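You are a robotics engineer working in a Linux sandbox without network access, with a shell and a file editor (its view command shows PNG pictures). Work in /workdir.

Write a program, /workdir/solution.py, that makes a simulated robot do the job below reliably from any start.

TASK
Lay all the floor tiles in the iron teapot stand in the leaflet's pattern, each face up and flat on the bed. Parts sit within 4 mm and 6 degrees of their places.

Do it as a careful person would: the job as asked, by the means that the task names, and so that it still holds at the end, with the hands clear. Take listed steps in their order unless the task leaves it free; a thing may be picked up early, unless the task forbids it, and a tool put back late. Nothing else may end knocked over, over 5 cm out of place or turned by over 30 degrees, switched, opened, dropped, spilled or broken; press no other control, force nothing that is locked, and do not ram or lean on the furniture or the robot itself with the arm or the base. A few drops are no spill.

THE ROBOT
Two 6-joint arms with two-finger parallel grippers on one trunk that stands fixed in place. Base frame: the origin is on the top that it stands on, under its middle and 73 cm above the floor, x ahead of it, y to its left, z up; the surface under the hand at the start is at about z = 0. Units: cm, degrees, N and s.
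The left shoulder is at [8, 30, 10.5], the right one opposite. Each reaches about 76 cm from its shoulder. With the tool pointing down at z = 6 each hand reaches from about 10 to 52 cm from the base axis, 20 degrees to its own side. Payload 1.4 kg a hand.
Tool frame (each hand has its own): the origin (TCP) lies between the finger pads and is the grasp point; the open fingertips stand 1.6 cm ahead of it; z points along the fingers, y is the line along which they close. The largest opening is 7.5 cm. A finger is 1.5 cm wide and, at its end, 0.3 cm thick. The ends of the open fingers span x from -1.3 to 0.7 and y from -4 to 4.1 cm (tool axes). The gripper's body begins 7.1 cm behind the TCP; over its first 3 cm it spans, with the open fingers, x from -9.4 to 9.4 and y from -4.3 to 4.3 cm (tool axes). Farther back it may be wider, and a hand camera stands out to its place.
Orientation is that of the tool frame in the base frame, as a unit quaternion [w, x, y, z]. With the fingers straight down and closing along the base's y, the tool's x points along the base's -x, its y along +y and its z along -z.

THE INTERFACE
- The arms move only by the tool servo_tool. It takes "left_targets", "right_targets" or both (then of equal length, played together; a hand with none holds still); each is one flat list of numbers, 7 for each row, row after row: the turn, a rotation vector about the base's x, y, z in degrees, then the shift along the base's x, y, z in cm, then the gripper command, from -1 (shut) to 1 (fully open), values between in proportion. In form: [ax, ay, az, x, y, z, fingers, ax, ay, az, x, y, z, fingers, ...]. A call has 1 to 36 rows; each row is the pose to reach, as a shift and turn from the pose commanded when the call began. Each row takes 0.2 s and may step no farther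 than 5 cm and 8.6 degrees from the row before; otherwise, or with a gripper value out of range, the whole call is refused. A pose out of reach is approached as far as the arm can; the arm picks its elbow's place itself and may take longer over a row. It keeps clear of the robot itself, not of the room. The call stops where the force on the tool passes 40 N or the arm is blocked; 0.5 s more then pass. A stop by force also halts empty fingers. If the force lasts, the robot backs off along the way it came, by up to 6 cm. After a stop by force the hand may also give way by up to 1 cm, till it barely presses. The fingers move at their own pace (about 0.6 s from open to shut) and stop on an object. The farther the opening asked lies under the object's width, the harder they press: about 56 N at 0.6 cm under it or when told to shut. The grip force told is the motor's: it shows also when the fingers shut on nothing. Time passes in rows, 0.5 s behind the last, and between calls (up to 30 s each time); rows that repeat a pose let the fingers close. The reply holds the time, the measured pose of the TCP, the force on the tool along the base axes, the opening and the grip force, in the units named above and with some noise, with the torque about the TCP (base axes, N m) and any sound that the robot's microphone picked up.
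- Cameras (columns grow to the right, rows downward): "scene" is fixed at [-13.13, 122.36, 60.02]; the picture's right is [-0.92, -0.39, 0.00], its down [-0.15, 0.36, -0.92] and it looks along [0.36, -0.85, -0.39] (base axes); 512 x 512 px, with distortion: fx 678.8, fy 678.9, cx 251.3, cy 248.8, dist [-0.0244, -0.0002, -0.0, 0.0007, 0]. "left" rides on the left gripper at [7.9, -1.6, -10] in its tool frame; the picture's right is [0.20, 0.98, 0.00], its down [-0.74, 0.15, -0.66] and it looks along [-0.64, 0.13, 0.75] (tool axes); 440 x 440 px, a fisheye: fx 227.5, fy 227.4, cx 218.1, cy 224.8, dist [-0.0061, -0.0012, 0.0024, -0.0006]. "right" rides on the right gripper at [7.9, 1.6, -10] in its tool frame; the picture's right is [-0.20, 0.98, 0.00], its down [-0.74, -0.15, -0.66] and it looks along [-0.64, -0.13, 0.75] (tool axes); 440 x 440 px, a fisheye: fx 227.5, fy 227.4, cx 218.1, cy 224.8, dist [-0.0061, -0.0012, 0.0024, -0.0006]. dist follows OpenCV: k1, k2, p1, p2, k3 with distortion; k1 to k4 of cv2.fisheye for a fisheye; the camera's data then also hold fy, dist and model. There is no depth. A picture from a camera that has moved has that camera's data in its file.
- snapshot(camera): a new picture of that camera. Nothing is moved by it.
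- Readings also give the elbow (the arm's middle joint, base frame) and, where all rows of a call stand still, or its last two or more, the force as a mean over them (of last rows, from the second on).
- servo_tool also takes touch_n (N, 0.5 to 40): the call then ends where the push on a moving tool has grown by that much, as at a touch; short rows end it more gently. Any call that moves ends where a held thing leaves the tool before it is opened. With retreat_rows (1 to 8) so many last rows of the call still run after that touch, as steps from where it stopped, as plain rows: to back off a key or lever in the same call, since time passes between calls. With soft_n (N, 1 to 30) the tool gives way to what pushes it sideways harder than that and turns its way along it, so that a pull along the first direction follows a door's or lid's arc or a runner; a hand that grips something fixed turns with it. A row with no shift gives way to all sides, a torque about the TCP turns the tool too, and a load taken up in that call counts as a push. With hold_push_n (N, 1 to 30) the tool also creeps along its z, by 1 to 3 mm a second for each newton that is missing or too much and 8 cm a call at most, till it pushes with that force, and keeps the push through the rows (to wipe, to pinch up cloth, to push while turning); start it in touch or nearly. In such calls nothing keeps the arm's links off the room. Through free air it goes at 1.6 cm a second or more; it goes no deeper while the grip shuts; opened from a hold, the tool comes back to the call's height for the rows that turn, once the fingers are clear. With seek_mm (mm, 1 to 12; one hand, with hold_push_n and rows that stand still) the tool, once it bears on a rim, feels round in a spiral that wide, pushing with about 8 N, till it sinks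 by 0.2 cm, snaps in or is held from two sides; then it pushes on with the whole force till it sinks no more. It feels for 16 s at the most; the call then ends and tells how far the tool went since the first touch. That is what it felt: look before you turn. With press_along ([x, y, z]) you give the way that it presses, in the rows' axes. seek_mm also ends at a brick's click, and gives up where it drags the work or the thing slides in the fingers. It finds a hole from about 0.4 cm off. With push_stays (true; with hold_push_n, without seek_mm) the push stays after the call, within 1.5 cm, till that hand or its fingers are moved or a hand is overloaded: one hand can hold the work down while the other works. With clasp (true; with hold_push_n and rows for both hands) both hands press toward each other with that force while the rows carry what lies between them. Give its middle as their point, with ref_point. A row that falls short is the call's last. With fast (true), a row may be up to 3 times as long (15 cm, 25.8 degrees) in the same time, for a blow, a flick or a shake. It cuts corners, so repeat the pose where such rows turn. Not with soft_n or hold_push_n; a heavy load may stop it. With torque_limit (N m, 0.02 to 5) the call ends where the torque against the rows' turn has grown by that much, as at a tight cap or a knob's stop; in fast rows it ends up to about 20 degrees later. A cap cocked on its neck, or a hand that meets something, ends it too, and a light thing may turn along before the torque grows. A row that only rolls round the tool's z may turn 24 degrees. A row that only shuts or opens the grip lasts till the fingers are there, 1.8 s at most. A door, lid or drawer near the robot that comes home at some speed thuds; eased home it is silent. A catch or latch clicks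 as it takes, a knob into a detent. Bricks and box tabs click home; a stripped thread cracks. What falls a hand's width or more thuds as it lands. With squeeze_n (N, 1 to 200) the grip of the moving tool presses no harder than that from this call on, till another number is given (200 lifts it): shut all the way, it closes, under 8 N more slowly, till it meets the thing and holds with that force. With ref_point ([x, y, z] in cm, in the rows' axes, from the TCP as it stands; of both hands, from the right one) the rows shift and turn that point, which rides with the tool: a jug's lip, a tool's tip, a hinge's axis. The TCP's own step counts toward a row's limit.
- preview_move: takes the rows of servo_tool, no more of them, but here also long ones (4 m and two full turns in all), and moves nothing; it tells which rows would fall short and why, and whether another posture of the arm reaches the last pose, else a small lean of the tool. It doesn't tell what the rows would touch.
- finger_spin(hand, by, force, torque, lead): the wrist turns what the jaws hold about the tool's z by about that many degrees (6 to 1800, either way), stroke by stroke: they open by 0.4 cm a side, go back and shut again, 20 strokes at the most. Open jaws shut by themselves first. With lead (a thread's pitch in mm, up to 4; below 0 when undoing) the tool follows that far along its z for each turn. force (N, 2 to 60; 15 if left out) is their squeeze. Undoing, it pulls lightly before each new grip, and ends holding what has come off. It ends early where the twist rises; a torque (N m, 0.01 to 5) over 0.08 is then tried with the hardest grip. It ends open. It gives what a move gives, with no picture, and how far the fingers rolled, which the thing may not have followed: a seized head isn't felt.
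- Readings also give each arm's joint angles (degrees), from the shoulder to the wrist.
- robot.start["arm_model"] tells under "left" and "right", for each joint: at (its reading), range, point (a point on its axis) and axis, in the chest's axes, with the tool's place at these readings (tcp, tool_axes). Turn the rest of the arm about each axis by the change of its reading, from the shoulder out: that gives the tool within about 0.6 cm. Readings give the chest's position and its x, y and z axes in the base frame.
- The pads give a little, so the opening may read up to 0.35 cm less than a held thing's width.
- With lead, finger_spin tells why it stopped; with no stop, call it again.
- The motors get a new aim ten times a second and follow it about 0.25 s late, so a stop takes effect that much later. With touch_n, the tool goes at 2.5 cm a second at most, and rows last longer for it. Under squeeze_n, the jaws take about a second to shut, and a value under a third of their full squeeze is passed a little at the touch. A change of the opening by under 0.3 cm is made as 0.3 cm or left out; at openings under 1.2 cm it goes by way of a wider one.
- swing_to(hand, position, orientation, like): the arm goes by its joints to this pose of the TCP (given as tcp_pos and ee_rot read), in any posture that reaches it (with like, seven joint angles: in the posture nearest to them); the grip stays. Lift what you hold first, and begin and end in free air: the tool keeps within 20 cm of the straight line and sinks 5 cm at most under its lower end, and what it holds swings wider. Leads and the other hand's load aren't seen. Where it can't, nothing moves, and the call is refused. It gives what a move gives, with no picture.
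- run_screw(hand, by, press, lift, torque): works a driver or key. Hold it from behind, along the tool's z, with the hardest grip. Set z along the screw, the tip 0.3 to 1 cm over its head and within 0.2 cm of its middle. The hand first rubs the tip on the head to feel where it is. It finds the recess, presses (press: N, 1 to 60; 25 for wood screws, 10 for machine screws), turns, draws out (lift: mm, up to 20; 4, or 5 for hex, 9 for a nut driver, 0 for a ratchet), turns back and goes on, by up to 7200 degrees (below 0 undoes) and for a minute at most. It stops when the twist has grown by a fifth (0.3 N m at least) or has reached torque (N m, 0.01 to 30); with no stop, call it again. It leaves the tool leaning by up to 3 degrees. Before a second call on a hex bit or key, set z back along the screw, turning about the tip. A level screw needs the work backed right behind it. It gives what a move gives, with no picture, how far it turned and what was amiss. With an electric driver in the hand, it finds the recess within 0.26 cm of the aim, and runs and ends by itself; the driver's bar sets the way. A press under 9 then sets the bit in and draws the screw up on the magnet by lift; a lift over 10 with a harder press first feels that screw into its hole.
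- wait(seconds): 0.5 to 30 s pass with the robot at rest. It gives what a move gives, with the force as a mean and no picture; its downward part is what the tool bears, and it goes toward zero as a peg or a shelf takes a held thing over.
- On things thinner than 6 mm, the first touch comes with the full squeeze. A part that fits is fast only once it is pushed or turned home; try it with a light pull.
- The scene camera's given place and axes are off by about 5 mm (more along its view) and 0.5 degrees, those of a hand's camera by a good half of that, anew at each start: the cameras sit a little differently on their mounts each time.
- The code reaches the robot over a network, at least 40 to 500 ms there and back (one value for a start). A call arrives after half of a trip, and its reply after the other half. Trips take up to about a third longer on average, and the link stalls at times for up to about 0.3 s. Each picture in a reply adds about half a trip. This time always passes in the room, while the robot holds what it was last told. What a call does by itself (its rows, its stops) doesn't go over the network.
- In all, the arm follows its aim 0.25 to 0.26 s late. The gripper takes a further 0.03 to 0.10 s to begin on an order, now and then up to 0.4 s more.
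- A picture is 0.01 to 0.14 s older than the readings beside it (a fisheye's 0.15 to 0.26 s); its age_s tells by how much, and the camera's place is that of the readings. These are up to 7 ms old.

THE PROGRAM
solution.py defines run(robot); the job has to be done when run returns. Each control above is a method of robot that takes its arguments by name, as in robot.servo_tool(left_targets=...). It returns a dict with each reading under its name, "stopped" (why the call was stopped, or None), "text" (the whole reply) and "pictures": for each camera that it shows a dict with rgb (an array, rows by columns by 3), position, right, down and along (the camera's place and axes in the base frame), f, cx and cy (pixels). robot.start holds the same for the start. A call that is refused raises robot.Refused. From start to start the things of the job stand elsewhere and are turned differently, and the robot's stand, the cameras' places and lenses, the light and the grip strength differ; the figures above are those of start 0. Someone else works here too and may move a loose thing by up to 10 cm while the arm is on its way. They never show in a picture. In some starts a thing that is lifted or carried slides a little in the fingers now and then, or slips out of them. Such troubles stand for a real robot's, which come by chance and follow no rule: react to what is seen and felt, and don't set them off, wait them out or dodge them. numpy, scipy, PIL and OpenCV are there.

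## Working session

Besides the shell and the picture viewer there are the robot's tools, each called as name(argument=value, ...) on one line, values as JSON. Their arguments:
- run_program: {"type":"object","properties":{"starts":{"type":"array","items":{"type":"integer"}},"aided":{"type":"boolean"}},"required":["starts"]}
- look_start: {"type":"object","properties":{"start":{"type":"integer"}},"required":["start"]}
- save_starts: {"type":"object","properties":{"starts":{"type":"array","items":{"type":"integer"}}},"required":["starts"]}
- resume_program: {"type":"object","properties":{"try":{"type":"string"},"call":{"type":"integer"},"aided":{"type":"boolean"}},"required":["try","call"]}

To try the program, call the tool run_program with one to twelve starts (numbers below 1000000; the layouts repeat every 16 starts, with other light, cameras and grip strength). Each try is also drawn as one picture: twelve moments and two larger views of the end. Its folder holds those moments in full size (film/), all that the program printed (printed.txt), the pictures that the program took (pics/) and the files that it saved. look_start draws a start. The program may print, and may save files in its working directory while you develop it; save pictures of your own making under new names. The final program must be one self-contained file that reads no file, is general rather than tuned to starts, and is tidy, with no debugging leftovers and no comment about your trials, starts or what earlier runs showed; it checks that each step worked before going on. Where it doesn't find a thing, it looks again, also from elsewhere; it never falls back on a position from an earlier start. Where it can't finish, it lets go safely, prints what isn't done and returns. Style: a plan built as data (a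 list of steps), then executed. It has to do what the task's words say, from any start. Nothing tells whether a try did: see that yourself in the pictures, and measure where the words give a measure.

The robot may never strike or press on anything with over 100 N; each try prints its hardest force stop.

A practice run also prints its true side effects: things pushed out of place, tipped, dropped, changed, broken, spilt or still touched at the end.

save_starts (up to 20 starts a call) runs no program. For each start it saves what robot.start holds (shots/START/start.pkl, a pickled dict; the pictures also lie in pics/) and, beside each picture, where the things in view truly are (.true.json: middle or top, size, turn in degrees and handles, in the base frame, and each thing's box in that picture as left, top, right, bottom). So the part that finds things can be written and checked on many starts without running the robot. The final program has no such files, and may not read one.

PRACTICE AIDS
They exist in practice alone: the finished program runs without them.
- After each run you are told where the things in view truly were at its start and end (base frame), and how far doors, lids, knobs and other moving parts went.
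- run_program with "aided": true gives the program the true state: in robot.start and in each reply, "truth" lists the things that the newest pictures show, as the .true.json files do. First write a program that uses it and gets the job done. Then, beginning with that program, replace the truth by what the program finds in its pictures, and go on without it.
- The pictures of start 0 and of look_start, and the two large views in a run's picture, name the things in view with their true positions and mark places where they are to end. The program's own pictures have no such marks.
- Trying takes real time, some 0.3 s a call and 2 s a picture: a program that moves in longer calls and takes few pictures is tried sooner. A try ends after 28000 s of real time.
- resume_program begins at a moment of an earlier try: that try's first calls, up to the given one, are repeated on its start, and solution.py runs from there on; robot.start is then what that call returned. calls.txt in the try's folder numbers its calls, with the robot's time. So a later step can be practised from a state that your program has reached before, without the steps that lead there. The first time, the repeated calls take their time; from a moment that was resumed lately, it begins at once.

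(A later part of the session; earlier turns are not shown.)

```bash
cd /workdir && cat src/10_geometry.py src/20_things.py src/30_arm.py
```

```text
"""Lays the fifteen floor tiles in the iron teapot stand, in the leaflet's pattern and order.

The hands first look over the table. Every picture is matched with models of the tiles and the
stand, and one Kalman filter keeps both their places and the errors of the arms. Tiles out of
reach are fetched. Each tile is then pinched by its upper edge, measured in the fingers, lowered
into its place and checked there.

Lengths are in cm, angles in radians, poses are 4 x 4 matrices.
"""
from collections import Counter
from dataclasses import dataclass, field, replace
from functools import cache
from itertools import islice, product

import cv2
import numpy as np
from numpy.linalg import inv, norm, solve
from scipy import ndimage
from scipy.optimize import minimize
from scipy.spatial import ConvexHull
from scipy.spatial.transform import Rotation

# ------------------------------------------------------------------------------------ geometry

DEG = np.pi / 180
X, Y, Z = np.eye(3)


def pose(rotation, position):
    result = np.eye(4)
    result[:3, :3], result[:3, 3] = rotation, position
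    return result


def shift(vector):
    return pose(np.eye(3), vector)


def turn(vector):
    return pose(cv2.Rodrigues(np.array(vector, float))[0], 0)


def twist(six):
    """The pose made of a shift and a rotation vector."""
    return shift(six[:3]) @ turn(six[3:])


def untwist(frame):
    return np.concatenate([frame[:3, 3], Rotation.from_matrix(frame[:3, :3]).as_rotvec()])


def between(start, end, pace, swing):
    """Poses that lead from one pose to another, in even steps of at most this shift and turn."""
    step = untwist(inv(start) @ end)
    count = int(max(norm(step[:3]) / pace, norm(step[3:]) / swing)) + 1
    return [start @ twist(step * (n + 1) / count) for n in range(count)]


def level(x, y, yaw, z=0.0):
    return shift([x, y, z]) @ turn(yaw * Z)


def flatten(frame):
    """x, y and yaw of a pose that is about level."""
    yaw = np.arctan2(frame[1, 0] - frame[0, 1], frame[0, 0] + frame[1, 1])
    return np.array([frame[0, 3], frame[1, 3], yaw])


def tilt_of(frame):
    return np.arccos(np.clip(frame[2, 2], -1, 1))


def apply(frame, points):
    return points @ frame[:3, :3].T + frame[:3, 3]


def unit(vectors):
    return vectors / (norm(vectors, axis=-1, keepdims=True) + 1e-12)


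def wrap(angle, period=2 * np.pi):
    return (angle + period / 2) % period - period / 2


def bearing(vector):
    return np.arctan2(vector[1], vector[0])


def apart(a, b):
    """The distance between two poses as seen from above."""
    return norm(a[:2, 3] - b[:2, 3])


def is_near(a, b, distance, degrees):
    return apart(a, b) < distance and abs(flatten(inv(a) @ b)[2]) < degrees * DEG


def slope(function, size, step=1e-4):
    """The Jacobian of a function at zero."""
    base = function(np.zeros(size))
    return np.array([function(step * e) - base for e in np.eye(size)]).T / step


def rectangle(length, width):
    return np.array([[-1, -1], [1, -1], [1, 1], [-1, 1]]) * [length / 2, width / 2]


def triangle(base):
    return np.array([[-2, -1], [2, -1], [0, 1]]) * base / 4


def raised(outline, *heights):
    return np.vstack([np.c_[outline, np.full(len(outline), z)] for z in heights])


def placed(outline, frame):
    """An outline as seen from above when it lies at the frame."""
    return apply(frame, raised(outline, 0))[:, :2]


def sides(outline):
    """The ends and the outward normal of each side of an outline."""
    for a, b in zip(outline, np.roll(outline, -1, 0)):
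        yield a, b, np.cross(unit(np.r_[b - a, 0]), Z)


def faces(corners):
    """The planes that bound the convex solid with these corners."""
    return np.unique(ConvexHull(corners).equations.round(5), axis=0)


def outside(planes, points):
    """How far, at least, each point lies outside a convex solid."""
    return (points @ planes[:, :-1].T + planes[:, -1]).max(-1)


def gap(first, second):
    """How far, at least, two convex outlines are apart; below zero where they overlap."""
    def beyond(a, b):
        normals = unit(np.roll(a, -1, 0) - a) @ [[0, -1], [1, 0]]
        return ((b @ normals.T).min(0) - (a * normals).sum(1)).max()
    return max(beyond(first, second), beyond(second, first))


def hides(planes, eye, points, margin):
    """Which of the points a convex solid, grown by the margin, hides from the eye."""
    rate = (points - eye) @ planes[:, :3].T + 1e-9
    when = (margin - planes[:, :3] @ eye - planes[:, 3]) / rate
    enters = np.where(rate < 0, when, 0).max(1, initial=0)
    return enters < np.where(rate > 0, when, 1).min(1, initial=0.997)



# ------------------------------------------------------------------------------------ the things

THICK, BEVEL, BED, RIM = 1.2, 0.04, 1.42, 2.1
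FLOORS = (0, THICK, BED, RIM, BED + THICK)  # the heights that things may rest at
STAND_OUTSIDE, STAND_INSIDE = rectangle(27.65, 13.25), rectangle(26.1, 11.7)
HANDLES, WITHIN_BORDERS = rectangle(32.9, 7.0), rectangle(21.7, 7.3)
TABLE, GREEN, WARM, LIGHT, DARK, BLUE, OTHER, BEIGE = range(8)  # what a pixel's colour looks like
BACK_TONE = (0.12, 0.22, 0.02)


class Edges:
    """Points along a thing's edges, with the normals of the two faces that meet there."""

    def __init__(self, lines):
        rows = [(a + at * unit(b - a), unit(b - a), first, second, weight, number)
                for number, (a, b, first, second, weight) in enumerate(lines)
                for at in np.linspace(0.25, norm(b - a) - 0.25, int(6 + 1.5 * norm(b - a)))]
        self.points, self.along, self.first, self.second, self.weight, self.line = map(
            np.array, zip(*rows))
        self.column = np.unique(self.points[:, :2].round(3), axis=0, return_inverse=True)[1].ravel()


def wall_edges(outline, low, high, low_weight):
    for a, b, normal in sides(outline):
        yield np.r_[a, high], np.r_[b, high], Z, normal, 1.0
        yield np.r_[a, low], np.r_[b, low], normal, normal, low_weight


@dataclass(eq=False)
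class Kind:
    """A kind of thing. Its tone is its brightness, warmth and greenness beside the table."""
    name: str
    outline: np.ndarray
    period: float
    colour: int
    tone: tuple
    height: float = THICK
    edges: Edges = None
    roof: tuple = (1, 1, 1)  # the share of its height at one end, in the middle and at the other end
    proper: "Kind" = None  # what an overturned tile is when it lies face up

    def __post_init__(self):
        outline, height = self.outline, self.height
        self.proper, self.radius = self.proper or self, norm(outline, axis=1).max()
        corners = self.roofed(raised(np.vstack([outline, outline * [0, 1]]), 0, height))
        self.corners, self.solid = corners[ConvexHull(corners).vertices], faces(corners)
        edges = self.edges = self.edges or Edges(wall_edges(outline, 0.05, height - 0.03, 0.5))
        edges.points, ahead = self.roofed(edges.points), self.roofed(edges.points + 0.01 * edges.along)
        edges.along = unit(ahead - edges.points)
        self.inset = edges.points - 0.25 * edges.second if height == THICK else None
        self.border = edges.points[edges.weight == 1]
        self.ring = np.vstack([np.linspace([*a, 0], [*b, 0], int(norm(b - a)) + 3) + 1.5 * normal
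                               for a, b, normal in sides(outline)])
        grid = np.mgrid[-1:1:12j, -1:1:12j].reshape(2, -1).T * outline.max(0)
        self.top = self.roofed(raised(grid[outside(faces(outline), grid) < -0.25], height))

    def roofed(self, points):
        share = np.interp(points[:, 0] / self.outline[:, 0].max(), [-1, 0, 1], self.roof)
        return np.c_[points[:, :2], share * points[:, 2]]

    def overturned(self):
        """The kinds that a tile makes when it lies on its face or stands on a side."""
        yield replace(self, name=f"{self.name} on its face", colour=BEIGE, tone=BACK_TONE, edges=None,
                      outline=self.outline - BEVEL * np.sign(self.outline))
        length, width = np.ptp(self.outline, axis=0)
        ways = [(length, width, (1, 1, 1))]
        if len(self.outline) == 3:
            ways = [(length, width, (0, 1, 0)), (length / 2 ** 0.5, width / 2 ** 0.5, (2, 1, 0))]
        for foot, height, roof in ways:
            yield replace(self, name=f"{self.name} on its edge", outline=rectangle(foot, THICK),
                          period=2 * np.pi, height=height, edges=None, roof=roof)

    def leans(self, back):
        """Poses from which a tile falls a quarter turn on: over a long side, onto its back if it can."""
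        middle = self.corners.mean(0)
        for a, b, normal in sides(self.outline):
            if norm(b - a) > 0.9 * np.ptp(self.outline[:, 0]) and back * normal[1] >= 0:
                pivot = np.r_[a, 0]
                angle = max(np.arctan2((pivot - middle) @ normal, middle[2]) + 11 * DEG, 50 * DEG)
                yield shift(pivot) @ turn(angle * np.cross(Z, normal)) @ shift(-pivot)

    def lies_flat(self, frame, floor):
        return abs(apply(frame, raised(self.outline, 0))[:, 2] - floor).max() < 0.35

    def turned_like(self, frame, other):
        """Of the poses that look the same as the frame, the one nearest to the other."""
        yaw = flatten(inv(frame) @ other)[2]
        return frame @ level(0, 0, yaw - wrap(yaw, self.period))


STAND = Kind("stand", STAND_OUTSIDE, np.pi, GREEN, (-0.08, -0.02, 0.12), RIM,
             Edges([*wall_edges(STAND_OUTSIDE, 0.95, 2.06, 0.2),
                    *wall_edges(STAND_INSIDE[::-1], BED, 2.06, 0.2)]))
LONG = Kind("long border", rectangle(21.5, 2.1), np.pi, WARM, (-0.43, 0.49, -0.09))
SHORT = Kind("short border", rectangle(11.5, 2.1), np.pi, WARM, (0.17, 0.6, 0.12))
SMALL = Kind("small triangle", triangle(4.9), 2 * np.pi, LIGHT, (0.39, 0.16, 0.02))
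LARGE = Kind("large triangle", triangle(6.9), 2 * np.pi, DARK, (-0.68, 0.0, -0.04))
RED_FLOWER = Kind("red flower", rectangle(4.98, 4.98), np.pi / 2, WARM, (-0.12, 0.78, -0.06))
BLUE_FLOWER = Kind("blue flower", rectangle(4.98, 4.98), np.pi / 2, BLUE, (0.05, -0.25, 0.0))
BORDERS = (LONG, SHORT)
TILES = (*BORDERS, SMALL, RED_FLOWER, LARGE, BLUE_FLOWER)
RIM_PARTS = [np.array([a, b, d, c])
             for (a, b, _), (c, d, _) in zip(sides(STAND_OUTSIDE), sides(STAND_INSIDE))]
RIM_SOLIDS = [faces(raised(part, 0.95, 2.0)) for part in RIM_PARTS]
# The stand as seen from above: outlines with their heights.
RELIEF = [(STAND_OUTSIDE, BED), *((part, RIM) for part in RIM_PARTS),
          *((rectangle(2.7, 7.0) + [x, 0], RIM) for x in (-15.1, 15.1))]
STAND_SOLIDS = [faces(raised(outline, 0, top)) for outline, top in RELIEF]

# The leaflet leans back from its front edge, which is its x axis. The wall is behind its foot.
LEAFLET = np.array([[x, y, z] for x in (-21, 21) for y, z in [(0, 0), (15.3, 26.5), (19.3, 0)]])
LEAFLET_PICTURES = np.array(list(product((-13.2, 0, 13.3), (0.16, 0.44, 0.73))))

FOOT_PLATES = [rectangle(7, 20) + [6, y] for y in (30, -30)]
FEET = [rectangle(10, 10), *FOOT_PLATES]  # where the robot stands on the table

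# Tiles are set this far outward of their places, to leave room for those that follow.
LEEWAY = {LONG: (0, 0.04), SHORT: (0.04, 0), SMALL: (0.11, 0.09), RED_FLOWER: (0.11, 0),
          LARGE: (0.07, 0.1), BLUE_FLOWER: (0, 0)}


@dataclass(eq=False)
class Slot:
    """A tile's place in the stand."""
    kind: Kind
    x: float
    y: float
    degrees: float

    def __post_init__(self):
        self.pose = level(self.x, self.y, self.degrees * DEG, BED)
        self.aim = shift([*np.sign([self.x, self.y]) * LEEWAY[self.kind], 0]) @ self.pose
        self.mouth = RIM if self.kind in BORDERS else BED + THICK  # the top of its surround

    def __str__(self):
        return f"{self.kind.name} at ({self.x}, {self.y})"


PATTERN = [
    Slot(LONG, 0, 4.7, 0), Slot(LONG, 0, -4.7, 0),
    Slot(SHORT, 11.9, 0, 90), Slot(SHORT, -11.9, 0, 90),
    Slot(SMALL, 9.885, 2.685, -45), Slot(SMALL, 9.885, -2.685, -135),
    Slot(SMALL, -9.885, 2.685, 45), Slot(SMALL, -9.885, -2.685, 135),
    Slot(RED_FLOWER, 7.2, 0, 45), Slot(RED_FLOWER, -7.2, 0, 45),
    Slot(LARGE, 3.6, 1.82, 180), Slot(LARGE, 3.6, -1.82, 0),
    Slot(LARGE, -3.6, 1.82, 180), Slot(LARGE, -3.6, -1.82, 0),
    Slot(BLUE_FLOWER, 0, 0, 45),
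]
NEEDED = Counter(slot.kind for slot in PATTERN)

# ------------------------------------------------------------------------------------ the arms

# The hand's frame lies between the fingertips. With the fingers down its z is up and its x points
# away from the camera; the fingers close along its y.
TCP_TO_HAND = shift([0.12, 0, 1.23]) @ turn(np.pi * Y)
WRIST_TO_HAND = shift([4.4, 0, 16.6]) @ TCP_TO_HAND
SHOULDER_OUT, UPPER_ARM, FOREARM, FOREARM_BEND, WRIST = 2.0, 26.4, 25.224, 13.76 * DEG, 7.41
JOINT_LOW = np.array([-145, -85, 24, -86, 5, -115]) * DEG
JOINT_HIGH = np.array([170, 115, 170, 86, 175, 115]) * DEG
SHOULDER, SIDEWAYS = np.eye(6)[1], np.eye(6)[[0, 3, 5]]  # the joints that make the last small moves
OPEN = 7.5
# Cuts through a finger: height, least and greatest x, inner and outer y beyond half the opening.
FINGER = [(0.0, -0.59, 0.59, -0.05, 0.19), (2.7, -0.65, 2.91, 0.04, 0.64),
          (6.77, -0.63, 6.41, 0.18, 2.35), (8.5, -0.73, 6.6, 0.18, 2.35)]


class Trouble(Exception):
    """A step did not go as planned."""


class NoWay(Trouble):
    """A move was not begun, for want of reach or room."""


def finger_cuts(opening, side):
    return np.array([[[x, side * (y + opening / 2), z] for x, y in product((x0, x1), (y0, y1))]
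                     for z, x0, x1, y0, y1 in FINGER])


def loads(q):
    """The pull of the arm's own weight on each joint, roughly."""
    upper, fore, tool = np.sin(np.cumsum(q[1:4]) - [0, FOREARM_BEND, 0])
    return np.array([0, upper + 0.8 * fore + 0.2 * tool, fore + 0.3 * tool, tool, np.cos(q[4]), q[5]])


def stiction(q):
    """How far each joint's friction lets it trail its aim."""
    return ([0.35, 0.2, 0.2, 0.55, 0.55, 0.75] + abs(loads(q)) * [0, 0.85, 0.63, 0.9, 0, 0]) * DEG


class Arm:
    """One arm as its motors know it: kinematics, readings and the pose last commanded."""

    def __init__(self, robot, name, side):
        self.robot, self.name, self.side = robot, name, side
        self.base = np.array([6.0, 30.0 * side, 10.49])
        self.read(robot.start)
        self.aim, self.adrift = self.hand(self.joints), False
        self.grip, self.parked = OPEN, self.posture(-60 * DEG, 17, 12)
        picture = robot.start["pictures"][name]
        axes = Rotation.from_matrix(np.array([picture[axis] for axis in ("right", "down", "along")]).T)
        self.mount = inv(self.aim) @ pose(axes.as_matrix(), picture["position"])

    def links(self, q):
        """The frames of the shoulder, the elbow, the two wrist joints and the hand."""
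        shoulder = (shift(self.base) @ turn(-self.side * q[0] * Z) @ shift(SHOULDER_OUT * X)
                    @ turn(q[1] * Y))
        elbow = shoulder @ shift(UPPER_ARM * Z) @ turn((q[2] - FOREARM_BEND) * Y)
        pitch = elbow @ shift(FOREARM * Z) @ turn((q[3] + FOREARM_BEND) * Y)
        wrist = pitch @ shift(WRIST * Z)
        hand = (wrist @ turn(self.side * (np.pi / 2 - q[4]) * X) @ turn(-self.side * q[5] * Z)
                @ WRIST_TO_HAND)
        return np.array([shoulder, elbow, pitch, wrist, hand])

    def hand(self, q):
        return self.links(q)[-1]

    def solve(self, hand):
        """The joint angles for a pose of the hand; NaN where it is out of reach."""
        wrist = hand @ inv(WRIST_TO_HAND)
        x, y, z = wrist[:3, 3] - self.base
        heading = np.arctan2(y, x)
        local = turn(-heading * Z) @ wrist
        pitch = np.arctan2(local[0, 2], local[2, 2]) % (2 * np.pi)
        out, up = np.hypot(x, y) - SHOULDER_OUT - WRIST * np.sin(pitch), z - WRIST * np.cos(pitch)
        cosine = (out ** 2 + up ** 2 - UPPER_ARM ** 2 - FOREARM ** 2) / (2 * UPPER_ARM * FOREARM)
        if abs(cosine) > 1:
            return np.full(6, np.nan)
        bend = np.arccos(cosine)
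        lift = np.arctan2(out, up) - np.arctan2(FOREARM * np.sin(bend), UPPER_ARM + FOREARM * cosine)
        return np.array([-self.side * heading, lift, bend + FOREARM_BEND,
                         pitch - lift - bend - FOREARM_BEND,
                         np.pi / 2 + self.side * np.arcsin(np.clip(local[1, 2], -1, 1)),
                         -self.side * np.arctan2(local[1, 0], local[1, 1])])

    def posture(self, heading, out, up, tilt=0.0, roll=0.0):
        """Joint angles by the first joint's angle, the wrist's reach and the fingertips' height."""
        hand = level(*self.base[:2], -self.side * heading) @ shift([out, 0, up + 17.83])
        q = self.solve(hand @ turn((np.pi - tilt) * Y) @ WRIST_TO_HAND)
        return np.r_[q[:5], roll]

    def own_room(self, q):
        """How much nearer the camera and the wrist may come to the upper arm."""
        shoulder, _, _, wrist, hand = self.links(q)
        camera = (inv(shoulder) @ hand @ self.mount)[:2, 3]
        return min(norm(camera) - 7.3, apart(wrist, shift(self.base)) + 0.4 * max(hand[2, 3], 6) - 20.4)

    def read(self, reply):
        """Takes the joint angles from a reply, refined by its finer reading of the position."""
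        q = np.delete(reply[f"{self.name}_joint angles"], 2) * DEG

        def tcp(change):
            return (self.hand(q + change) @ inv(TCP_TO_HAND))[:3, 3]
        rates = slope(tcp, 6)
        miss = reply[f"{self.name}_tcp_pos"] - tcp(0)
        self.joints = q + rates.T @ solve(rates @ rates.T + 400 * np.eye(3), miss)
        self.opening = reply[f"{self.name}_gripper_width"]

    @property
    def overbent(self):
        return self.joints[2] < FOREARM_BEND

    @property
    def is_parked(self):
        return abs(self.joints - self.parked).max() < 3 * DEG

    def commanded(self):
        q = self.solve(self.aim)
        return self.joints if np.isnan(q).any() else q

    def drive(self):
        """Which way each joint is being driven, from -1 to 1."""
        return np.clip((self.commanded() - self.joints) / stiction(self.joints), -1, 1) ** 3

    def targets(self, hands, opening):
        """Poses of the hand as rows for servo_tool."""
        start, turned, rows = self.aim @ inv(TCP_TO_HAND), np.zeros(3), []
        for hand in hands:
            tcp = hand @ inv(TCP_TO_HAND)
            least = untwist(tcp @ inv(start))[3:] / DEG
            turned = least - 360 * unit(least) * (norm(least - turned) > 180)
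            rows += [*turned, *(tcp - start)[:3, 3], 2 * opening / OPEN - 1]
        return {f"{self.name}_targets": [float(value) for value in rows]}

    def balks_at(self, way, opening, obstacles):
        """Whether the robot would keep the arm from the last of these postures, to spare itself."""
        try:
            text = self.robot.preview_move(**self.targets(map(self.hand, way), opening))["text"]
        except self.robot.Refused:
            return False
        return "last pose" in text and any(obstacle in text for obstacle in obstacles)

    def play(self, hands, **options):
        """Takes the hand through these poses."""
        hands = [hand for ends in zip([self.aim, *hands], hands)
                 for hand in between(*ends, 4.7, 8.5 * DEG)]
        for part in (hands[first:first + 36] for first in range(0, len(hands), 36)):
            try:
                reply = self.robot.servo_tool(**self.targets(part, self.grip), **options)
            except self.robot.Refused as refusal:
                raise Trouble(f"the {self.name} arm refused to move: {refusal}") from refusal
            was_overbent = self.overbent
            self.read(reply)
            self.aim = part[-1]
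            if reply["stopped"] or "out of reach" in reply["text"] or self.overbent > was_overbent:
                self.aim, self.adrift = self.hand(self.joints), not reply["stopped"] or self.overbent
                raise Trouble(f"the {self.name} arm stopped: {reply['stopped'] or 'it fell short'}")

    def raise_elbow(self, q):
        """Brings an elbow that has snapped through the straight back up, in the posture q."""
        tcp = self.hand(q) @ inv(TCP_TO_HAND)
        self.read(self.robot.swing_to(
            hand=self.name, position=tcp[:3, 3].tolist(), like=np.insert(q / DEG, 2, 0).tolist(),
            orientation=np.roll(Rotation.from_matrix(tcp[:3, :3]).as_quat(), 1).tolist()))
        self.aim = self.hand(q)

    def rock(self, q, joints=(1, 1, -1, 1, 1, 1)):
        """Rocks joints about q, less and less, so that they don't stick short of it."""
        ends = [q + stiction(q) * joints * size * (-1) ** n
                for n, size in enumerate(np.linspace(1.45, 0.6, 13))]
        self.play([self.hand(end) for end in [q, *np.repeat(ends, 2, axis=0), q]])

    def set_fingers(self, opening, **options):
        self.grip = float(np.clip(opening, 0, OPEN))
        self.play([self.aim] * 2, **options)
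```

```bash
cd /workdir && cat src/60_motion.py src/90_plan.py
```

```text
# ------------------------------------------------------------------------------------ moving

TRAVEL_HEIGHT = 5.2
ELBOW_ROOM = 29.3  # what a folded arm needs to turn round
DETOURS = [(34, 6), (26, 6), (21, 7), (18.5, 12), (26, 16)]  # the wrist's reach, the tips' height
# The arm as chains of balls: link, first and last centre in the link's frame, radius.
BALLS = [(0, (0, 0, 0), (0, 0, 26.4), 4.0), (1, (-5.8, 0, 1.4), (0, 0, 25.2), 3.8),
         (3, (0, 0, 0), (-5.2, 0, 0), 3.8), (4, (4.5, 0, 15), (4.5, 0, 11), 3.5),
         (4, (-1, 3, 9.6), (8.2, 3, 9.6), 1.4), (4, (-1, -3, 9.6), (8.2, -3, 9.6), 1.4),
         (4, (-7.8, -1.6, 11.2), (-7.8, 1.6, 11.2), 1.8)]


def chain(first, last, radius):
    """Rows of centre and radius of balls that overlap along a line."""
    centres = np.linspace(first, last, int(norm(np.subtract(last, first)) / radius) + 2)
    return np.c_[centres, np.full(len(centres), radius)]


TRUNK = np.vstack([chain((-1.2, 0, 10.5), (-15.9, 0, 54.5), 2.5), chain((0, 0, 4), (0, 0, 8), 4.0),
                   [0, 0, 1, 5.4], chain((6, 30, 1), (6, 30, 6), 4.2), chain((6, -30, 1), (6, -30, 6), 4.2)])


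def above(arm, hand):
    """The pose over this one in which a hand travels; higher far out, where the arm sags."""
    out = (hand[:3, 3] - arm.base) * [1, 1, 0]
    far = max(0, norm(out) - 42)
    return shift(max(TRAVEL_HEIGHT + 0.06 * far - hand[2, 3], 2) * Z - 0.025 * far * unit(out)) @ hand


class Mover:
    """Moves the hands to true poses, clear of everything that is known."""

    def __init__(self, world):
        self.world = world

    def other(self, arm):
        return next(other for other in self.world.arms if other is not arm)

    def joints_for(self, arm, target):
        """The joint angles that truly bring a hand to the pose, or None."""
        q = arm.solve(target)
        for _ in range(3):
            if not np.isnan(q).any():
                q = arm.solve(target @ inv(self.world.hand(arm, q)) @ arm.hand(q))
        return q if np.all((JOINT_LOW <= q) & (q <= JOINT_HIGH)) else None

    def balls(self, arm, q):
        links = [*arm.links(q)[:4], self.world.hand(arm, q)]
        return np.vstack([chain(*apply(links[link], np.array(ends)), radius)
                          for link, *ends, radius in BALLS])

    def gauge(self, arm, ignore=(), floor=0.1):
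        """A function of joint angles and opening that tells how much room the arm has to spare."""
        world, other = self.world, self.other(arm)
        round_ones = np.vstack([TRUNK, self.balls(other, other.parked)])
        solids = [(np.array([[0, 0, 1, 0]]), floor)]
        solids += [(faces(raised(plate, 0, 3)), 0.2) for plate in FOOT_PLATES]
        load = [apply(inv(world.hand(arm)) @ world.pose(tile), tile.kind.corners)
                for tile in world.tiles if tile.bearer is arm and tile not in ignore]
        for thing in world.things:
            if thing not in ignore and thing.bearer is not arm:
                shapes = STAND_SOLIDS if thing.kind is STAND else [thing.kind.solid]
                solids += [(planes @ inv(world.pose(thing)), 0.15) for planes in shapes]
        if world.leaflet is not None:
            bases = apply(inv(world.leaflet), np.array([arm.base, other.base]))
            wall = np.array([[0, -1, 0, max(*LEAFLET[:, 1], *bases[:, 1] + ELBOW_ROOM)]])
            solids += [(planes @ inv(world.leaflet), 0.6) for planes in (faces(LEAFLET), wall)]

        def room(q, opening):
            if q is None:
                return -np.inf
            cuts = np.hstack([finger_cuts(opening, side) for side in (1, -1)])
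            tips = np.vstack([*cuts, *(cuts[1:] + cuts[:-1]) / 2, *load])
            tips, own = apply(world.hand(arm, q), tips), self.balls(arm, q)
            balls = np.vstack([own[4:] + [0, 0, 0, 0.7], np.c_[tips, 0 * tips[:, 0]]])
            centres, radii = balls[:, :3], balls[:, 3]
            spare = (norm(centres[:, None] - round_ones[:, :3], axis=2) - round_ones[:, 3]).min(1)
            spare = np.min([spare, *(outside(planes, centres) - margin for planes, margin in solids)], axis=0)
            by_upper_arm = norm(tips[:, None] - own[:6, :3], axis=2).min() - 6
            return min((spare - radii).min(), by_upper_arm, 2 * arm.own_room(q))
        return room

    def sweep(self, arm, start, end):
        """Joint angles along the way between two postures, the fingertips changing height evenly."""
        way = np.linspace(start, end, int(abs(end - start).sum() / (2.5 * DEG)) + 2)
        heights = np.array([arm.hand(q)[2, 3] for q in way])
        humps = heights - np.linspace(heights[0], heights[-1], len(way))
        return np.array([q + self.by_shoulder(arm, q, hump) for q, hump in zip(way, humps)])

    def follow(self, arm, way):
        """Plays as few of these closely spaced postures as the limit on a row allows."""
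        rows, hands = [arm.aim], [arm.hand(q) for q in way]
        for hand, ahead in zip(hands, hands[1:]):
            step = untwist(inv(rows[-1]) @ ahead)
            if norm(step[:3]) > 3.5 or norm(step[3:]) > 8 * DEG:
                rows.append(hand)
        arm.play(rows[1:] + [hands[-1]] * 3)

    def route(self, arm, opening, end, *onward):
        """The simplest way to a posture that has room, provided that the arm can then go onward."""
        start, gauge = arm.commanded(), self.gauge(arm)

        def room(q):
            return gauge(q + stiction(q) * SHOULDER, opening)
        enough = min(0.3, room(start) - 0.3, room(end) - 0.3)
        most, best = -np.inf, None
        for stops in [[], *([arm.posture(q[0], out, up, roll=q[5]) for q in (start, end)]
                            for out, up in DETOURS)]:
            stops = [start, *stops, end]
            way = np.vstack([self.sweep(arm, a, b) for a, b in zip(stops, stops[1:])])
            most, best = max((most, best), (min(map(room, way)), way), key=lambda pair: pair[0])
            if most >= enough:
                break
        obstacles = ["robot's body"] + ["other arm"] * int(self.other(arm).is_parked)
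        coarse = [*best[::len(best) // 24 + 1], end]
        if most < min(enough, -0.5) or any(arm.balks_at([*coarse, last], opening, obstacles)
                                           for last in onward or [end]):
            raise NoWay(f"the {arm.name} arm has no free way")
        return best

    def gets_to(self, arm, opening, *hands):
        """Whether a hand can come down to the first of these poses and pass through the others."""
        try:
            self.route(arm, opening, *(self.reach(arm, hand) for hand in (above(arm, hands[0]), *hands)))
        except NoWay:
            return False
        return True

    def swing(self, arm, end):
        self.follow(arm, self.route(arm, min(max(arm.grip, arm.opening), OPEN), end))

    def reach(self, arm, target):
        q = self.joints_for(arm, target)
        if q is None:
            raise NoWay(f"a pose is out of the {arm.name} arm's reach")
        return q

    def travel(self, arm, target):
        """Brings a hand to a pose in free air, with the other arm out of the way."""
        self.park(self.other(arm))
        self.swing(arm, self.reach(arm, target))

    def park(self, arm):
        if not arm.is_parked:
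            self.rise(arm)
            self.swing(arm, arm.parked)

    def find_aim(self, arm, q):
        """Learns where the motors really aim, from where the hand comes to rest in free air."""
        for _ in range(2):
            arm.rock(q)
            arm.aim, arm.adrift = arm.hand(arm.joints), False

    def regain(self, arm):
        """Takes charge again of an arm that fell short of its aim."""
        if arm.overbent:
            q = np.maximum(arm.commanded(), JOINT_LOW + 6 * DEG * np.eye(6)[2])
            arm.raise_elbow(q + self.by_shoulder(arm, q, arm.hand(q)[2, 3] - 12))
        self.park(self.other(arm))
        self.swing(arm, arm.posture(0, 28, 12))
        self.find_aim(arm, arm.commanded())

    def glide(self, arm, end, pace=1.0):
        """Moves the commanded pose straight to its end, by the pace in each row."""
        arm.play(between(arm.aim, end, pace, 5 * DEG) + [end] * 2)

    def trail(self, arm, way):
        """Follows joint angles closely, by leading each moving joint by what it will trail."""
        lead = 0.8 * stiction(arm.joints) * np.clip((way[-1] - arm.joints) / (0.3 * DEG), -1, 1)
        arm.play([arm.hand(q + lead) for q in [*way, way[-1]]])

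    def by_shoulder(self, arm, q, down):
        """The turn of the shoulder that lowers a hand by so much."""
        return SHOULDER * down / (apart(arm.hand(q), shift(arm.base)) - SHOULDER_OUT)

    def sink(self, arm, down):
        """Lowers a hand till it is borne, by the shoulder alone: friction holds the other joints."""
        q = arm.commanded() + stiction(arm.joints) * SHOULDER
        arm.play([arm.hand(q + self.by_shoulder(arm, q, part)) for part in np.linspace(0, down, 5)])
        for _ in range(5):
            before = arm.joints[1]
            q[1] = before + 1.3 * stiction(q)[1] + 0.45 * DEG
            arm.play([arm.hand(q)])
            if arm.joints[1] - before < 0.15 * DEG:
                return

    def alight(self, arm, target):
        """Sets a hand, or what it holds, gently down on the table."""
        q = self.reach(arm, target)
        q = q - self.by_shoulder(arm, q, 1.6)
        self.glide(arm, arm.hand(q))
        arm.rock(q)
        self.sink(arm, 2.2)
        arm.play([arm.hand(arm.joints - 0.1 * stiction(arm.joints) * SHOULDER)])

    def unload(self, arm):
        """Raises a hand just off what bears it."""
        start, q = arm.joints, arm.commanded()
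        for lead in np.arange(0.7, 2.0, 0.13):
            q[1] = (start - lead * stiction(start) - self.by_shoulder(arm, start, 0.2))[1]
            arm.play([arm.hand(q)])
            if (arm.hand(arm.joints) - arm.hand(start))[2, 3] > 0.2:
                return

    def slide(self, arm, frame, goal):
        """Moves a frame that rides with a hand sideways to its goal; friction holds the height."""
        q, riding = arm.joints, inv(self.world.hand(arm)) @ frame

        def miss(change):
            return flatten(inv(goal) @ self.world.hand(arm, arm.joints + change @ SIDEWAYS) @ riding)
        for gain in (1.0, 0.8, 0.8):
            left = miss(np.zeros(3))
            if norm(left * [1, 1, 4]) < 0.05:
                return
            q = q - gain * solve(slope(miss, 3), left) @ SIDEWAYS
            arm.rock(q, (1, 0, 0, 1, 1, 1))

    def shove(self, arm, stroke):
        """Moves a hand along a stroke against something heavy, leading it by ever more."""
        start, along = self.world.hand(arm), unit(stroke)
        for _ in range(35):
            gone = (self.world.hand(arm) - start)[:3, 3] @ along
            if gone > norm(stroke) or apart(arm.aim, arm.hand(arm.joints)) > 12:
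                return
            q = self.reach(arm, shift((gone + 0.6) * along - 0.03 * Z) @ start)
            arm.play([arm.hand(arm.commanded() + q - arm.joints)])

    def slip_out(self, arm, stroke):
        """Draws a finger from under a tile by the first joint alone, which keeps it on the table."""
        hand, q = self.world.hand(arm), arm.commanded()
        sideways = np.cross(Z, hand[:3, 3] - arm.base)
        angle = abs(hand[2, 1]) * (sideways @ stroke) / (sideways @ sideways)
        arm.play([arm.hand(q - part * arm.side * angle * SIDEWAYS[0]) for part in np.linspace(0, 1, 8)])
        for step in (stroke, stroke + 7 * Z):
            self.glide(arm, arm.hand(self.reach(arm, shift(step) @ hand)))

    def lift_off(self, arm):
        """Lifts a hand, at first by the shoulder alone, to the height at which it travels."""
        q = self.joints_for(arm, above(arm, self.world.hand(arm)))
        start = arm.joints - stiction(arm.joints) * SHOULDER
        arm.play([arm.hand(start - self.by_shoulder(arm, start, up)) for up in (0, 0, 0.3, 0.6, 0.9, 1.2, 1.2)])
        self.glide(arm, arm.hand(start - self.by_shoulder(arm, start, 4.5) if q is None
                                 else q - stiction(q) * SHOULDER))

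    def rise(self, arm):
        if self.world.hand(arm)[2, 3] < TRAVEL_HEIGHT - 0.7:
            self.lift_off(arm)

    def settle(self, arm, q, across, up):
        """Brings a hand to rest within these distances of a posture, if friction allows."""
        self.glide(arm, arm.hand(q))
        miss = np.zeros(6)
        for leniency in np.linspace(1, 2, 8):
            arm.rock(q)
            before, miss = miss, untwist(inv(arm.aim) @ arm.hand(arm.joints))
            if min(norm(before[:3]), norm(miss[:3])) > 0.55:
                arm.adrift = True
                raise Trouble(f"the {arm.name} hand doesn't get to its place")
            arm.aim = arm.aim @ twist(miss * 0.7 / max(1, norm(miss[:3]) / 0.5))
            if norm(miss[:2]) < leniency * across and abs(miss[2]) < leniency * up:
                return


# ------------------------------------------------------------------------------------ the plan

@dataclass
class Step:
    what: str
    action: object
    arguments: tuple = ()
    tries: int = 16


PLAN = [
    Step("find the stand, the leaflet and the tiles", Worker.survey, tries=3),
    Step("fetch the far tiles", Worker.gather, tries=20),
    *(Step(f"lay the {slot}", Worker.lay, (slot,)) for slot in PATTERN),
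    Step("check the whole pattern", Worker.inspect, tries=4),
]
LAST_STEP = Step("take the hands away", Worker.clear_hands, tries=3)


def carry_out(worker, step):
    for attempt in range(step.tries):
        worker.choose.setbacks = attempt
        try:
            if attempt and step is not LAST_STEP:
                worker.recover()
            step.action(worker, *step.arguments)
            return True
        except Exception as trouble:  # whatever it is, the hands have to end up safe
            print(f"{step.what}: {trouble}")
    return False


def run(robot):
    worker = Worker(robot)
    for number, step in enumerate(PLAN):
        if not carry_out(worker, step):
            print("Not done:", "; ".join(left.what for left in PLAN[number:]))
            break
    if not carry_out(worker, LAST_STEP):
        print("Not done:", LAST_STEP.what)
```

```bash
cd /workdir && cat src/70_choices.py
```

```text
# ------------------------------------------------------------------------------------ choosing

BITE = 0.32  # how far the visible fingertips reach down a tile's side
BODY_ZONE = 19  # as far ahead as this, the robot's own body may be in a hand's way
SLACKS = (1.6, 1.1, 0.7)  # how much wider than a tile the fingers open, as room allows
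RUN_UP, NUDGE_GAP = 1.0, 0.45  # a push and a nudge begin this far behind a tile
# The hand's tilts, in degrees.
UPRIGHT = (0, 12, -12)
SLANTED = (*UPRIGHT, 25, -25, 35, -35, 43)
STAND_OFFS = [(7, 0), (8, 20), (12, 35), (22, 45), (35, 55)]  # distances and tilts to look from
PUSHING = (-35, -20, 0, 20, 35, 45, 52, 58, 62, 64, 66, 68)


@dataclass(frozen=True)
class Grip:
    """A way to pinch a tile: across its width, or from a triangle's tip to its long side."""
    arm: Arm
    degrees: int
    tilt: int
    height: float

    def pose(self):
        """The hand in the tile's frame."""
        depth = BITE if self.tilt in UPRIGHT else 1.3 * BITE
        return level(0, 0, self.degrees * DEG, self.height * (1 - depth / THICK)) @ turn(-self.tilt * DEG * Y)

    def same_as(self, other, kind):
        turned = wrap((self.degrees - other.degrees) * DEG, kind.period)
        return (self.arm, self.tilt) == (other.arm, other.tilt) and abs(turned) < DEG


@dataclass
class Carry:
    """A tile is taken with one grip and set down so that the hand has the other at the goal."""
    tile: Thing
    take: Grip
    leave: Grip
    goal: np.ndarray
    cost: float


@dataclass
class Push:
    """The shut fingers move from a pose along a stroke, and a thing before them."""
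    thing: Thing
    arm: Arm
    start: np.ndarray
    stroke: np.ndarray
    manner: tuple = ()


def width_of(kind):
    return np.ptp(kind.outline[:, 1])


def way_out(leaning):
    """The stroke that draws the fingers from under a leaning tile."""
    return 3.5 * unit(leaning[:3, 2] * [1, 1, 0]) + 0.5 * Z


class Chooser:
    """Works out which hand can do what."""

    def __init__(self, world, mover):
        self.world, self.mover = world, mover
        self.table = np.array([(0, 0), *(arm.base[:2] for arm in world.arms)])
        self.setbacks, self.random = 0, np.random.default_rng(0)

    def whim(self):
        """A chance addition to a cost, so that a choice that keeps failing gives way to another."""
        return self.random.uniform(0, max(0, self.setbacks - 1))

    def note_table(self):
        """Wherever a thing has lain there is table, and in between too."""
        self.table = np.vstack([self.table, *map(self.world.outline, [self.world.stand, *self.world.loose()])])

    def is_free(self, outline, thing, margin):
        """Whether an outline lies on the table, with a margin to all but the thing."""
        world = self.world
        others = [*FEET, *(world.outline(other) for other in world.things if thing not in (other, other.bearer))]
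        if thing is not world.stand:
            others.append(placed(HANDLES, world.pose(world.stand)))
        if world.leaflet is not None:
            others.append(apply(world.leaflet, LEAFLET[[0, 3, 5, 2]])[:, :2])
        return (outside(faces(self.table), outline).max() < 2
                and all(gap(outline, other) > margin for other in others))

    def reach_of(self, frame):
        return min(apart(frame, shift(arm.base)) for arm in self.world.arms)

    def slack(self, grip, kind, frame, room):
        """How much wider than the tile the fingers can open there; zero if they don't fit."""
        q = self.mover.joints_for(grip.arm, frame @ grip.pose())
        return next((more for more in SLACKS if room(q, width_of(kind) + more + 0.3) > 0), 0)

    def grips(self, kind, frame, ignore, tilts=UPRIGHT):
        """The possible grips on a tile that lies at the frame, each with its cost."""
        found = {}
        for arm in self.world.arms:
            room = self.mover.gauge(arm, ignore)
            for degrees, tilt in product(range(0, 360, 90 if kind.period < 2 else 180), tilts):
                grip = Grip(arm, degrees, tilt, kind.height)
                low, high = (self.mover.joints_for(arm, hand)
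                             for hand in (frame @ grip.pose(), above(arm, frame @ grip.pose())))
                slack = low is not None and self.slack(grip, kind, frame, room)
                if slack and room(high, OPEN) > 0:
                    strain = max(0, 50 - low[2] / DEG) / 10 + max(0, abs(low[5]) / DEG - 100) / 10
                    found[grip] = abs(tilt) / 8 + strain - slack + apart(frame, shift(arm.base)) / 30
        return found

    def grips_on(self, tile, tilts=UPRIGHT):
        """The grips that can take a tile from where it lies, each with its cost."""
        frame, opening = self.world.pose(tile), width_of(tile.kind) + SLACKS[0]
        return {grip: cost + 2 * tile.failures[grip] + self.whim()
                for grip, cost in self.grips(tile.kind, frame, [tile], tilts).items()
                if tile.failures[grip] < 2 and (
                    frame[0, 3] > BODY_ZONE or self.mover.gets_to(grip.arm, opening, frame @ grip.pose()))}

    def grips_in(self, slot, offset=0):
        """The grips that can leave a tile in a slot, were the stand shifted by the offset."""
        stand = self.world.stand
        laid = [tile for tile in self.world.tiles if tile.bearer]
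        return self.grips(slot.kind, self.world.pose(stand) @ shift(offset) @ slot.pose, [stand, *laid])

    def out_of_reach(self, offset=0):
        return [slot for slot in PATTERN if not (self.world.tile_in(slot) or self.grips_in(slot, offset))]

    @staticmethod
    def carries(tile, takes, leaves, goal):
        return [Carry(tile, take, leave, goal, takes[take] + leaves[leave])
                for take, leave in product(takes, leaves) if take.same_as(leave, tile.kind)]

    def into(self, slot, tiles):
        """The easiest way to carry one of the tiles straight into the slot, or None."""
        leaves = self.grips_in(slot)
        return cheapest([carry for tile in tiles
                         for carry in self.carries(tile, self.grips_on(tile), leaves, slot.pose)])

    def spots(self, tile, pairs):
        """Free spots on the table for a tile, those first that are handiest for one of the pairs of arms."""
        here, low, high = self.world.pose(tile)[:2, 3], self.table.min(0), self.table.max(0)

        def bother(spot):
            stretch = min(max(abs(norm(spot - arm.base[:2]) - 29) for arm in pair) for pair in pairs)
            return max(stretch, 6) + 0.15 * norm(spot - here) + max(0, BODY_ZONE - spot[0]) + self.whim()
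        grid = np.mgrid[low[0]:high[0]:2.5, low[1]:high[1]:2.5].reshape(2, -1).T if pairs else []
        return (spot for spot in sorted(grid, key=bother)[:300] if self.is_free(spot + rectangle(2, 2), tile, 2))

    def aside(self, tile, takes, wanted=None):
        """A way to a free spot from which the tile can be taken upright, by a wanted grip if given."""
        kind, here = tile.kind, self.world.pose(tile)
        for spot in self.spots(tile, {(take.arm, grip.arm) for take in takes for grip in wanted or takes}):
            found = []
            for yaw in np.arange(0, kind.period - DEG, 30 * DEG):
                goal = level(*spot, flatten(here)[2] + yaw)
                if self.is_free(placed(kind.outline, goal), tile, 2):
                    leaves = self.grips(kind, goal, [tile], {0} | {take.tilt for take in takes})
                    upright = {grip: cost for grip, cost in leaves.items() if grip.tilt in UPRIGHT}
                    onward = cheapest(self.carries(tile, upright, wanted or upright, None))
                    found += [replace(carry, cost=carry.cost + onward.cost)
                              for carry in self.carries(tile, takes, leaves, goal) if onward]
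            if found:
                return cheapest(found)
        return None

    def rolling_places(self, tile, arms):
        """Groups of poses that leave room to tip a tile over: across the stand, or on the table."""
        world, kind = self.world, tile.kind
        if kind.proper in BORDERS and not tile.back:
            yield [world.pose(world.stand) @ level(x, 0, yaw * DEG, BED + THICK if world.laid else RIM)
                   for x, yaw in product((-6, -3, 0, 3, 6), (90, -90))]
        for spot in self.spots(tile, [(arm,) for arm in arms]):
            frames = [level(*spot, yaw * DEG) for yaw in range(0, 360, 30)]
            yield [frame for frame in frames if all(
                self.is_free(placed(kind.outline + [0, far], frame), tile, 1.2 if tile.back else 2.2)
                for far in (0, tile.back * kind.height))]

    def roll(self, tile):
        """A way to leave an overturned tile leaning so that it falls a quarter turn on, or None."""
        takes = self.grips_on(tile, SLANTED)
        ways = [(take, lean) for take, lean in product(takes, tile.kind.leans(tile.back))
                if tilt_of(lean @ take.pose()) < (75 if take.tilt in UPRIGHT else 55) * DEG]
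        rooms = {take.arm: self.mover.gauge(take.arm, [tile]) for take, _ in ways}
        for frames in self.rolling_places(tile, rooms):
            found = []
            for (take, lean), frame in product(ways, frames):
                hand, away = frame @ lean @ take.pose(), way_out(frame @ lean)
                sideways = abs(np.sin(bearing(away) - bearing(frame[:3, 3] - take.arm.base)))
                way = (self.mover.joints_for(take.arm, shift(step + 0.8 * Z) @ hand)
                       for step in (0, 3.2 * Z, away, away + 7 * Z))
                if (sideways > 0.6 or frame[2, 3] > 0 or tile.back) and all(
                        rooms[take.arm](q, width_of(tile.kind) + 0.7) > 0 for q in way):
                    found.append(Carry(tile, take, take, frame @ lean,
                                       takes[take] + 8 * tilt_of(hand) - sideways + self.whim()))
            if found:
                return cheapest(found)
        return None

    def strokes(self, tile):
        """The free ways to push a tile: how awkward it then lies, where to begin and the stroke."""
        outline, here = self.world.outline(tile), self.world.pose(tile)
        for angle, length in product(np.arange(16) * np.pi / 8, (1.5, 4.0)):
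            along = level(0, 0, angle)[:3, 0]
            if all(self.is_free(outline + part * length * along[:2], tile, margin)
                   for part, margin in [(0.4, -0.1), (0.8, -0.1), (1.2, 0.5)]):
                there = shift(length * along) @ here
                freed = bool(self.grips(tile.kind, there, [tile], SLANTED))
                behind = outline.mean(0) - np.arange(0, 13, 0.1)[:, None] * along[:2]
                tip = behind[np.argmax(outside(faces(outline), behind) > RUN_UP)]
                awkward = abs(self.reach_of(there) - 29) + max(0, BODY_ZONE - there[0, 3])
                yield awkward - 3 * freed + self.whim(), tip, (RUN_UP + length) * along

    def push(self, tile):
        """The easiest push that frees a tile for the fingers or brings it nearer, or None."""
        rooms = {arm: self.mover.gauge(arm, [tile]) for arm in self.world.arms}
        options = []
        for (cost, tip, stroke), manner in product(self.strokes(tile), product(rooms, PUSHING, (0, 85, -85))):
            arm, tilt, roll = manner
            cost += abs(tilt / 45) ** 3 + abs(roll) / 500 + 2 * tile.failures[arm] + 4 * tile.failures[manner]
            for veer in (0, 18, -18, 35, -35):
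                start = (level(*tip, bearing(tip - arm.base[:2]) + veer * DEG, 0.9)
                         @ turn(-tilt * DEG * Y) @ turn(roll * DEG * Z))
                options.append((cost + abs(veer) / 40, Push(tile, arm, start, stroke, manner)))
        found = []
        for cost, push in sorted(options, key=lambda pair: pair[0]):
            q = self.mover.joints_for(push.arm, push.start) if len(found) < 150 else None
            if q is not None:
                way = (above(push.arm, push.start), *(shift(part * push.stroke) @ push.start for part in (0, 0.5, 1)))
                tight = -min(0, *(rooms[push.arm](self.mover.joints_for(push.arm, hand), 0) for hand in way))
                if tight < 1:
                    found.append((cost + 6 * tight + max(0, 33 - q[2] / DEG) / 4, push))
        return next((push for _, push in sorted(found, key=lambda pair: pair[0])
                     if self.mover.gets_to(push.arm, 0, push.start, shift(push.stroke) @ push.start)), None)

    def nudge(self, tile, wishes):
        """The first wish, a length to push by and a side of the tile, that has room as a push; or None."""
        frame = self.world.pose(tile)
        rooms = {arm: self.mover.gauge(arm) for arm in self.nearest_arms(frame[:3, 3])}
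        for length, (a, b, normal) in wishes:
            middle, normal = apply(frame, np.r_[(a + b) / 2, tile.kind.height]), unit(frame[:3, :3] @ normal * [1, 1, 0])
            for floor, tilt, arm, side in product(FLOORS, UPRIGHT, rooms, (90, -90)):
                start = (level(*(middle + 0.8 * normal)[:2], bearing(normal) + side * DEG, floor + 0.4)
                         @ turn(tilt * DEG * Y))
                if floor < middle[2] - 0.6 and all(rooms[arm](self.mover.joints_for(arm, hand), 0) > 0
                                                   for hand in (start, above(arm, start))):
                    return Push(tile, arm, start, -(NUDGE_GAP + length) * normal)
        return None

    def toward(self, tile, goal):
        """A nudge that takes a tile toward its goal, or None."""
        ends = sides(placed(tile.kind.outline, inv(self.world.pose(tile)) @ goal))
        wishes = [((a + b - c - d) @ normal[:2] / 2, (a, b, normal))
                  for (a, b, normal), (c, d, _) in zip(sides(tile.kind.outline), ends)]
        return self.nudge(tile, sorted((wish for wish in wishes if wish[0] > -0.05), key=lambda wish: -wish[0]))

    def clearing(self, tile):
        """The nudge that gives a fallen tile the most room, or None."""
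        world = self.world
        others = [world.outline(other) for other in world.tiles if other is not tile]
        others += [placed(part, world.pose(world.stand)) for part, top in RELIEF if top > BED]

        def cost(wish):
            length, (_, _, normal) = wish
            there = placed(tile.kind.outline, world.pose(tile) @ shift((0.15 - length) * normal))
            return 0.1 * (length + self.whim()) - min(1.2, *(gap(there, other) for other in others))
        return self.nudge(tile, sorted(product(np.arange(0.3, 3, 0.2), sides(tile.kind.outline)), key=cost))

    def tow(self):
        """The push on the stand's rim or on a laid border that brings most slots within reach, or None."""
        stand = self.world.stand
        borders = [slot.pose[:3, 3] for slot in PATTERN if slot.kind in BORDERS and self.world.tile_in(slot)]
        walls = [side for side in sides(WITHIN_BORDERS[::-1]) if any(side[2] @ at < -1 for at in borders)]
        walls += [*sides(STAND_INSIDE[::-1]), *sides(STAND_OUTSIDE)]

        @cache
        def cost(*offset):
            there = self.world.pose(stand) @ shift(offset)
            return (len(self.out_of_reach(0.7 * np.array(offset))) + 0.02 * self.reach_of(there)
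                    + 0.1 * norm(offset) - 1.5 * self.is_free(placed(STAND_OUTSIDE, there), stand, 1))
        return self.nudge(stand, sorted(product((2.0, 4.0), walls), key=lambda wish: cost(*-wish[0] * wish[1][2])))

    def way_in(self, slot):
        """Where a tile is to enter its slot, clear of its neighbours."""
        world = self.world
        stand, outline = world.pose(world.stand), placed(slot.kind.outline, slot.aim)
        others = [placed(tile.kind.outline, inv(stand) @ world.pose(tile)) for tile in world.laid]
        others = [other for other in others + RIM_PARTS if gap(outline, other) < 0.9]

        def cost(offset):
            tight = [max(0.0, 0.27 - gap(outline + offset, other)) for other in others]
            return 6 * norm(tight) ** 2 + norm(offset) ** 2
        best = minimize(cost, np.zeros(2), method="Powell", options={"xtol": 0.01}).x
        return stand @ shift([*best.clip(-0.6, 0.6), slot.mouth - BED]) @ slot.aim

    def nearest_arms(self, point):
        return sorted(self.world.arms, key=lambda arm: abs(norm(point - arm.base) - 30))

    def viewpoints(self, point):
        """Arms and postures from which a camera sees the point, the nearest first."""
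        rooms = {arm: self.mover.gauge(arm) for arm in self.nearest_arms(point)}
        for aside, (distance, tilt), arm, roll in product((0, 7, -7), STAND_OFFS, rooms, (0, 70, -70)):
            hand = (level(*point[:2], bearing(point - arm.base), point[2]) @ shift(aside * Y)
                    @ turn(-tilt * DEG * Y) @ turn(roll * DEG * Z) @ shift([3, 0, distance]))
            q = self.mover.joints_for(arm, hand)
            if rooms[arm](q, OPEN) > 0.5 and not self.world.behind_leaflet(point, hand @ arm.mount):
                yield arm, hand


def cheapest(carries):
    return min(carries, key=lambda carry: carry.cost, default=None)
```

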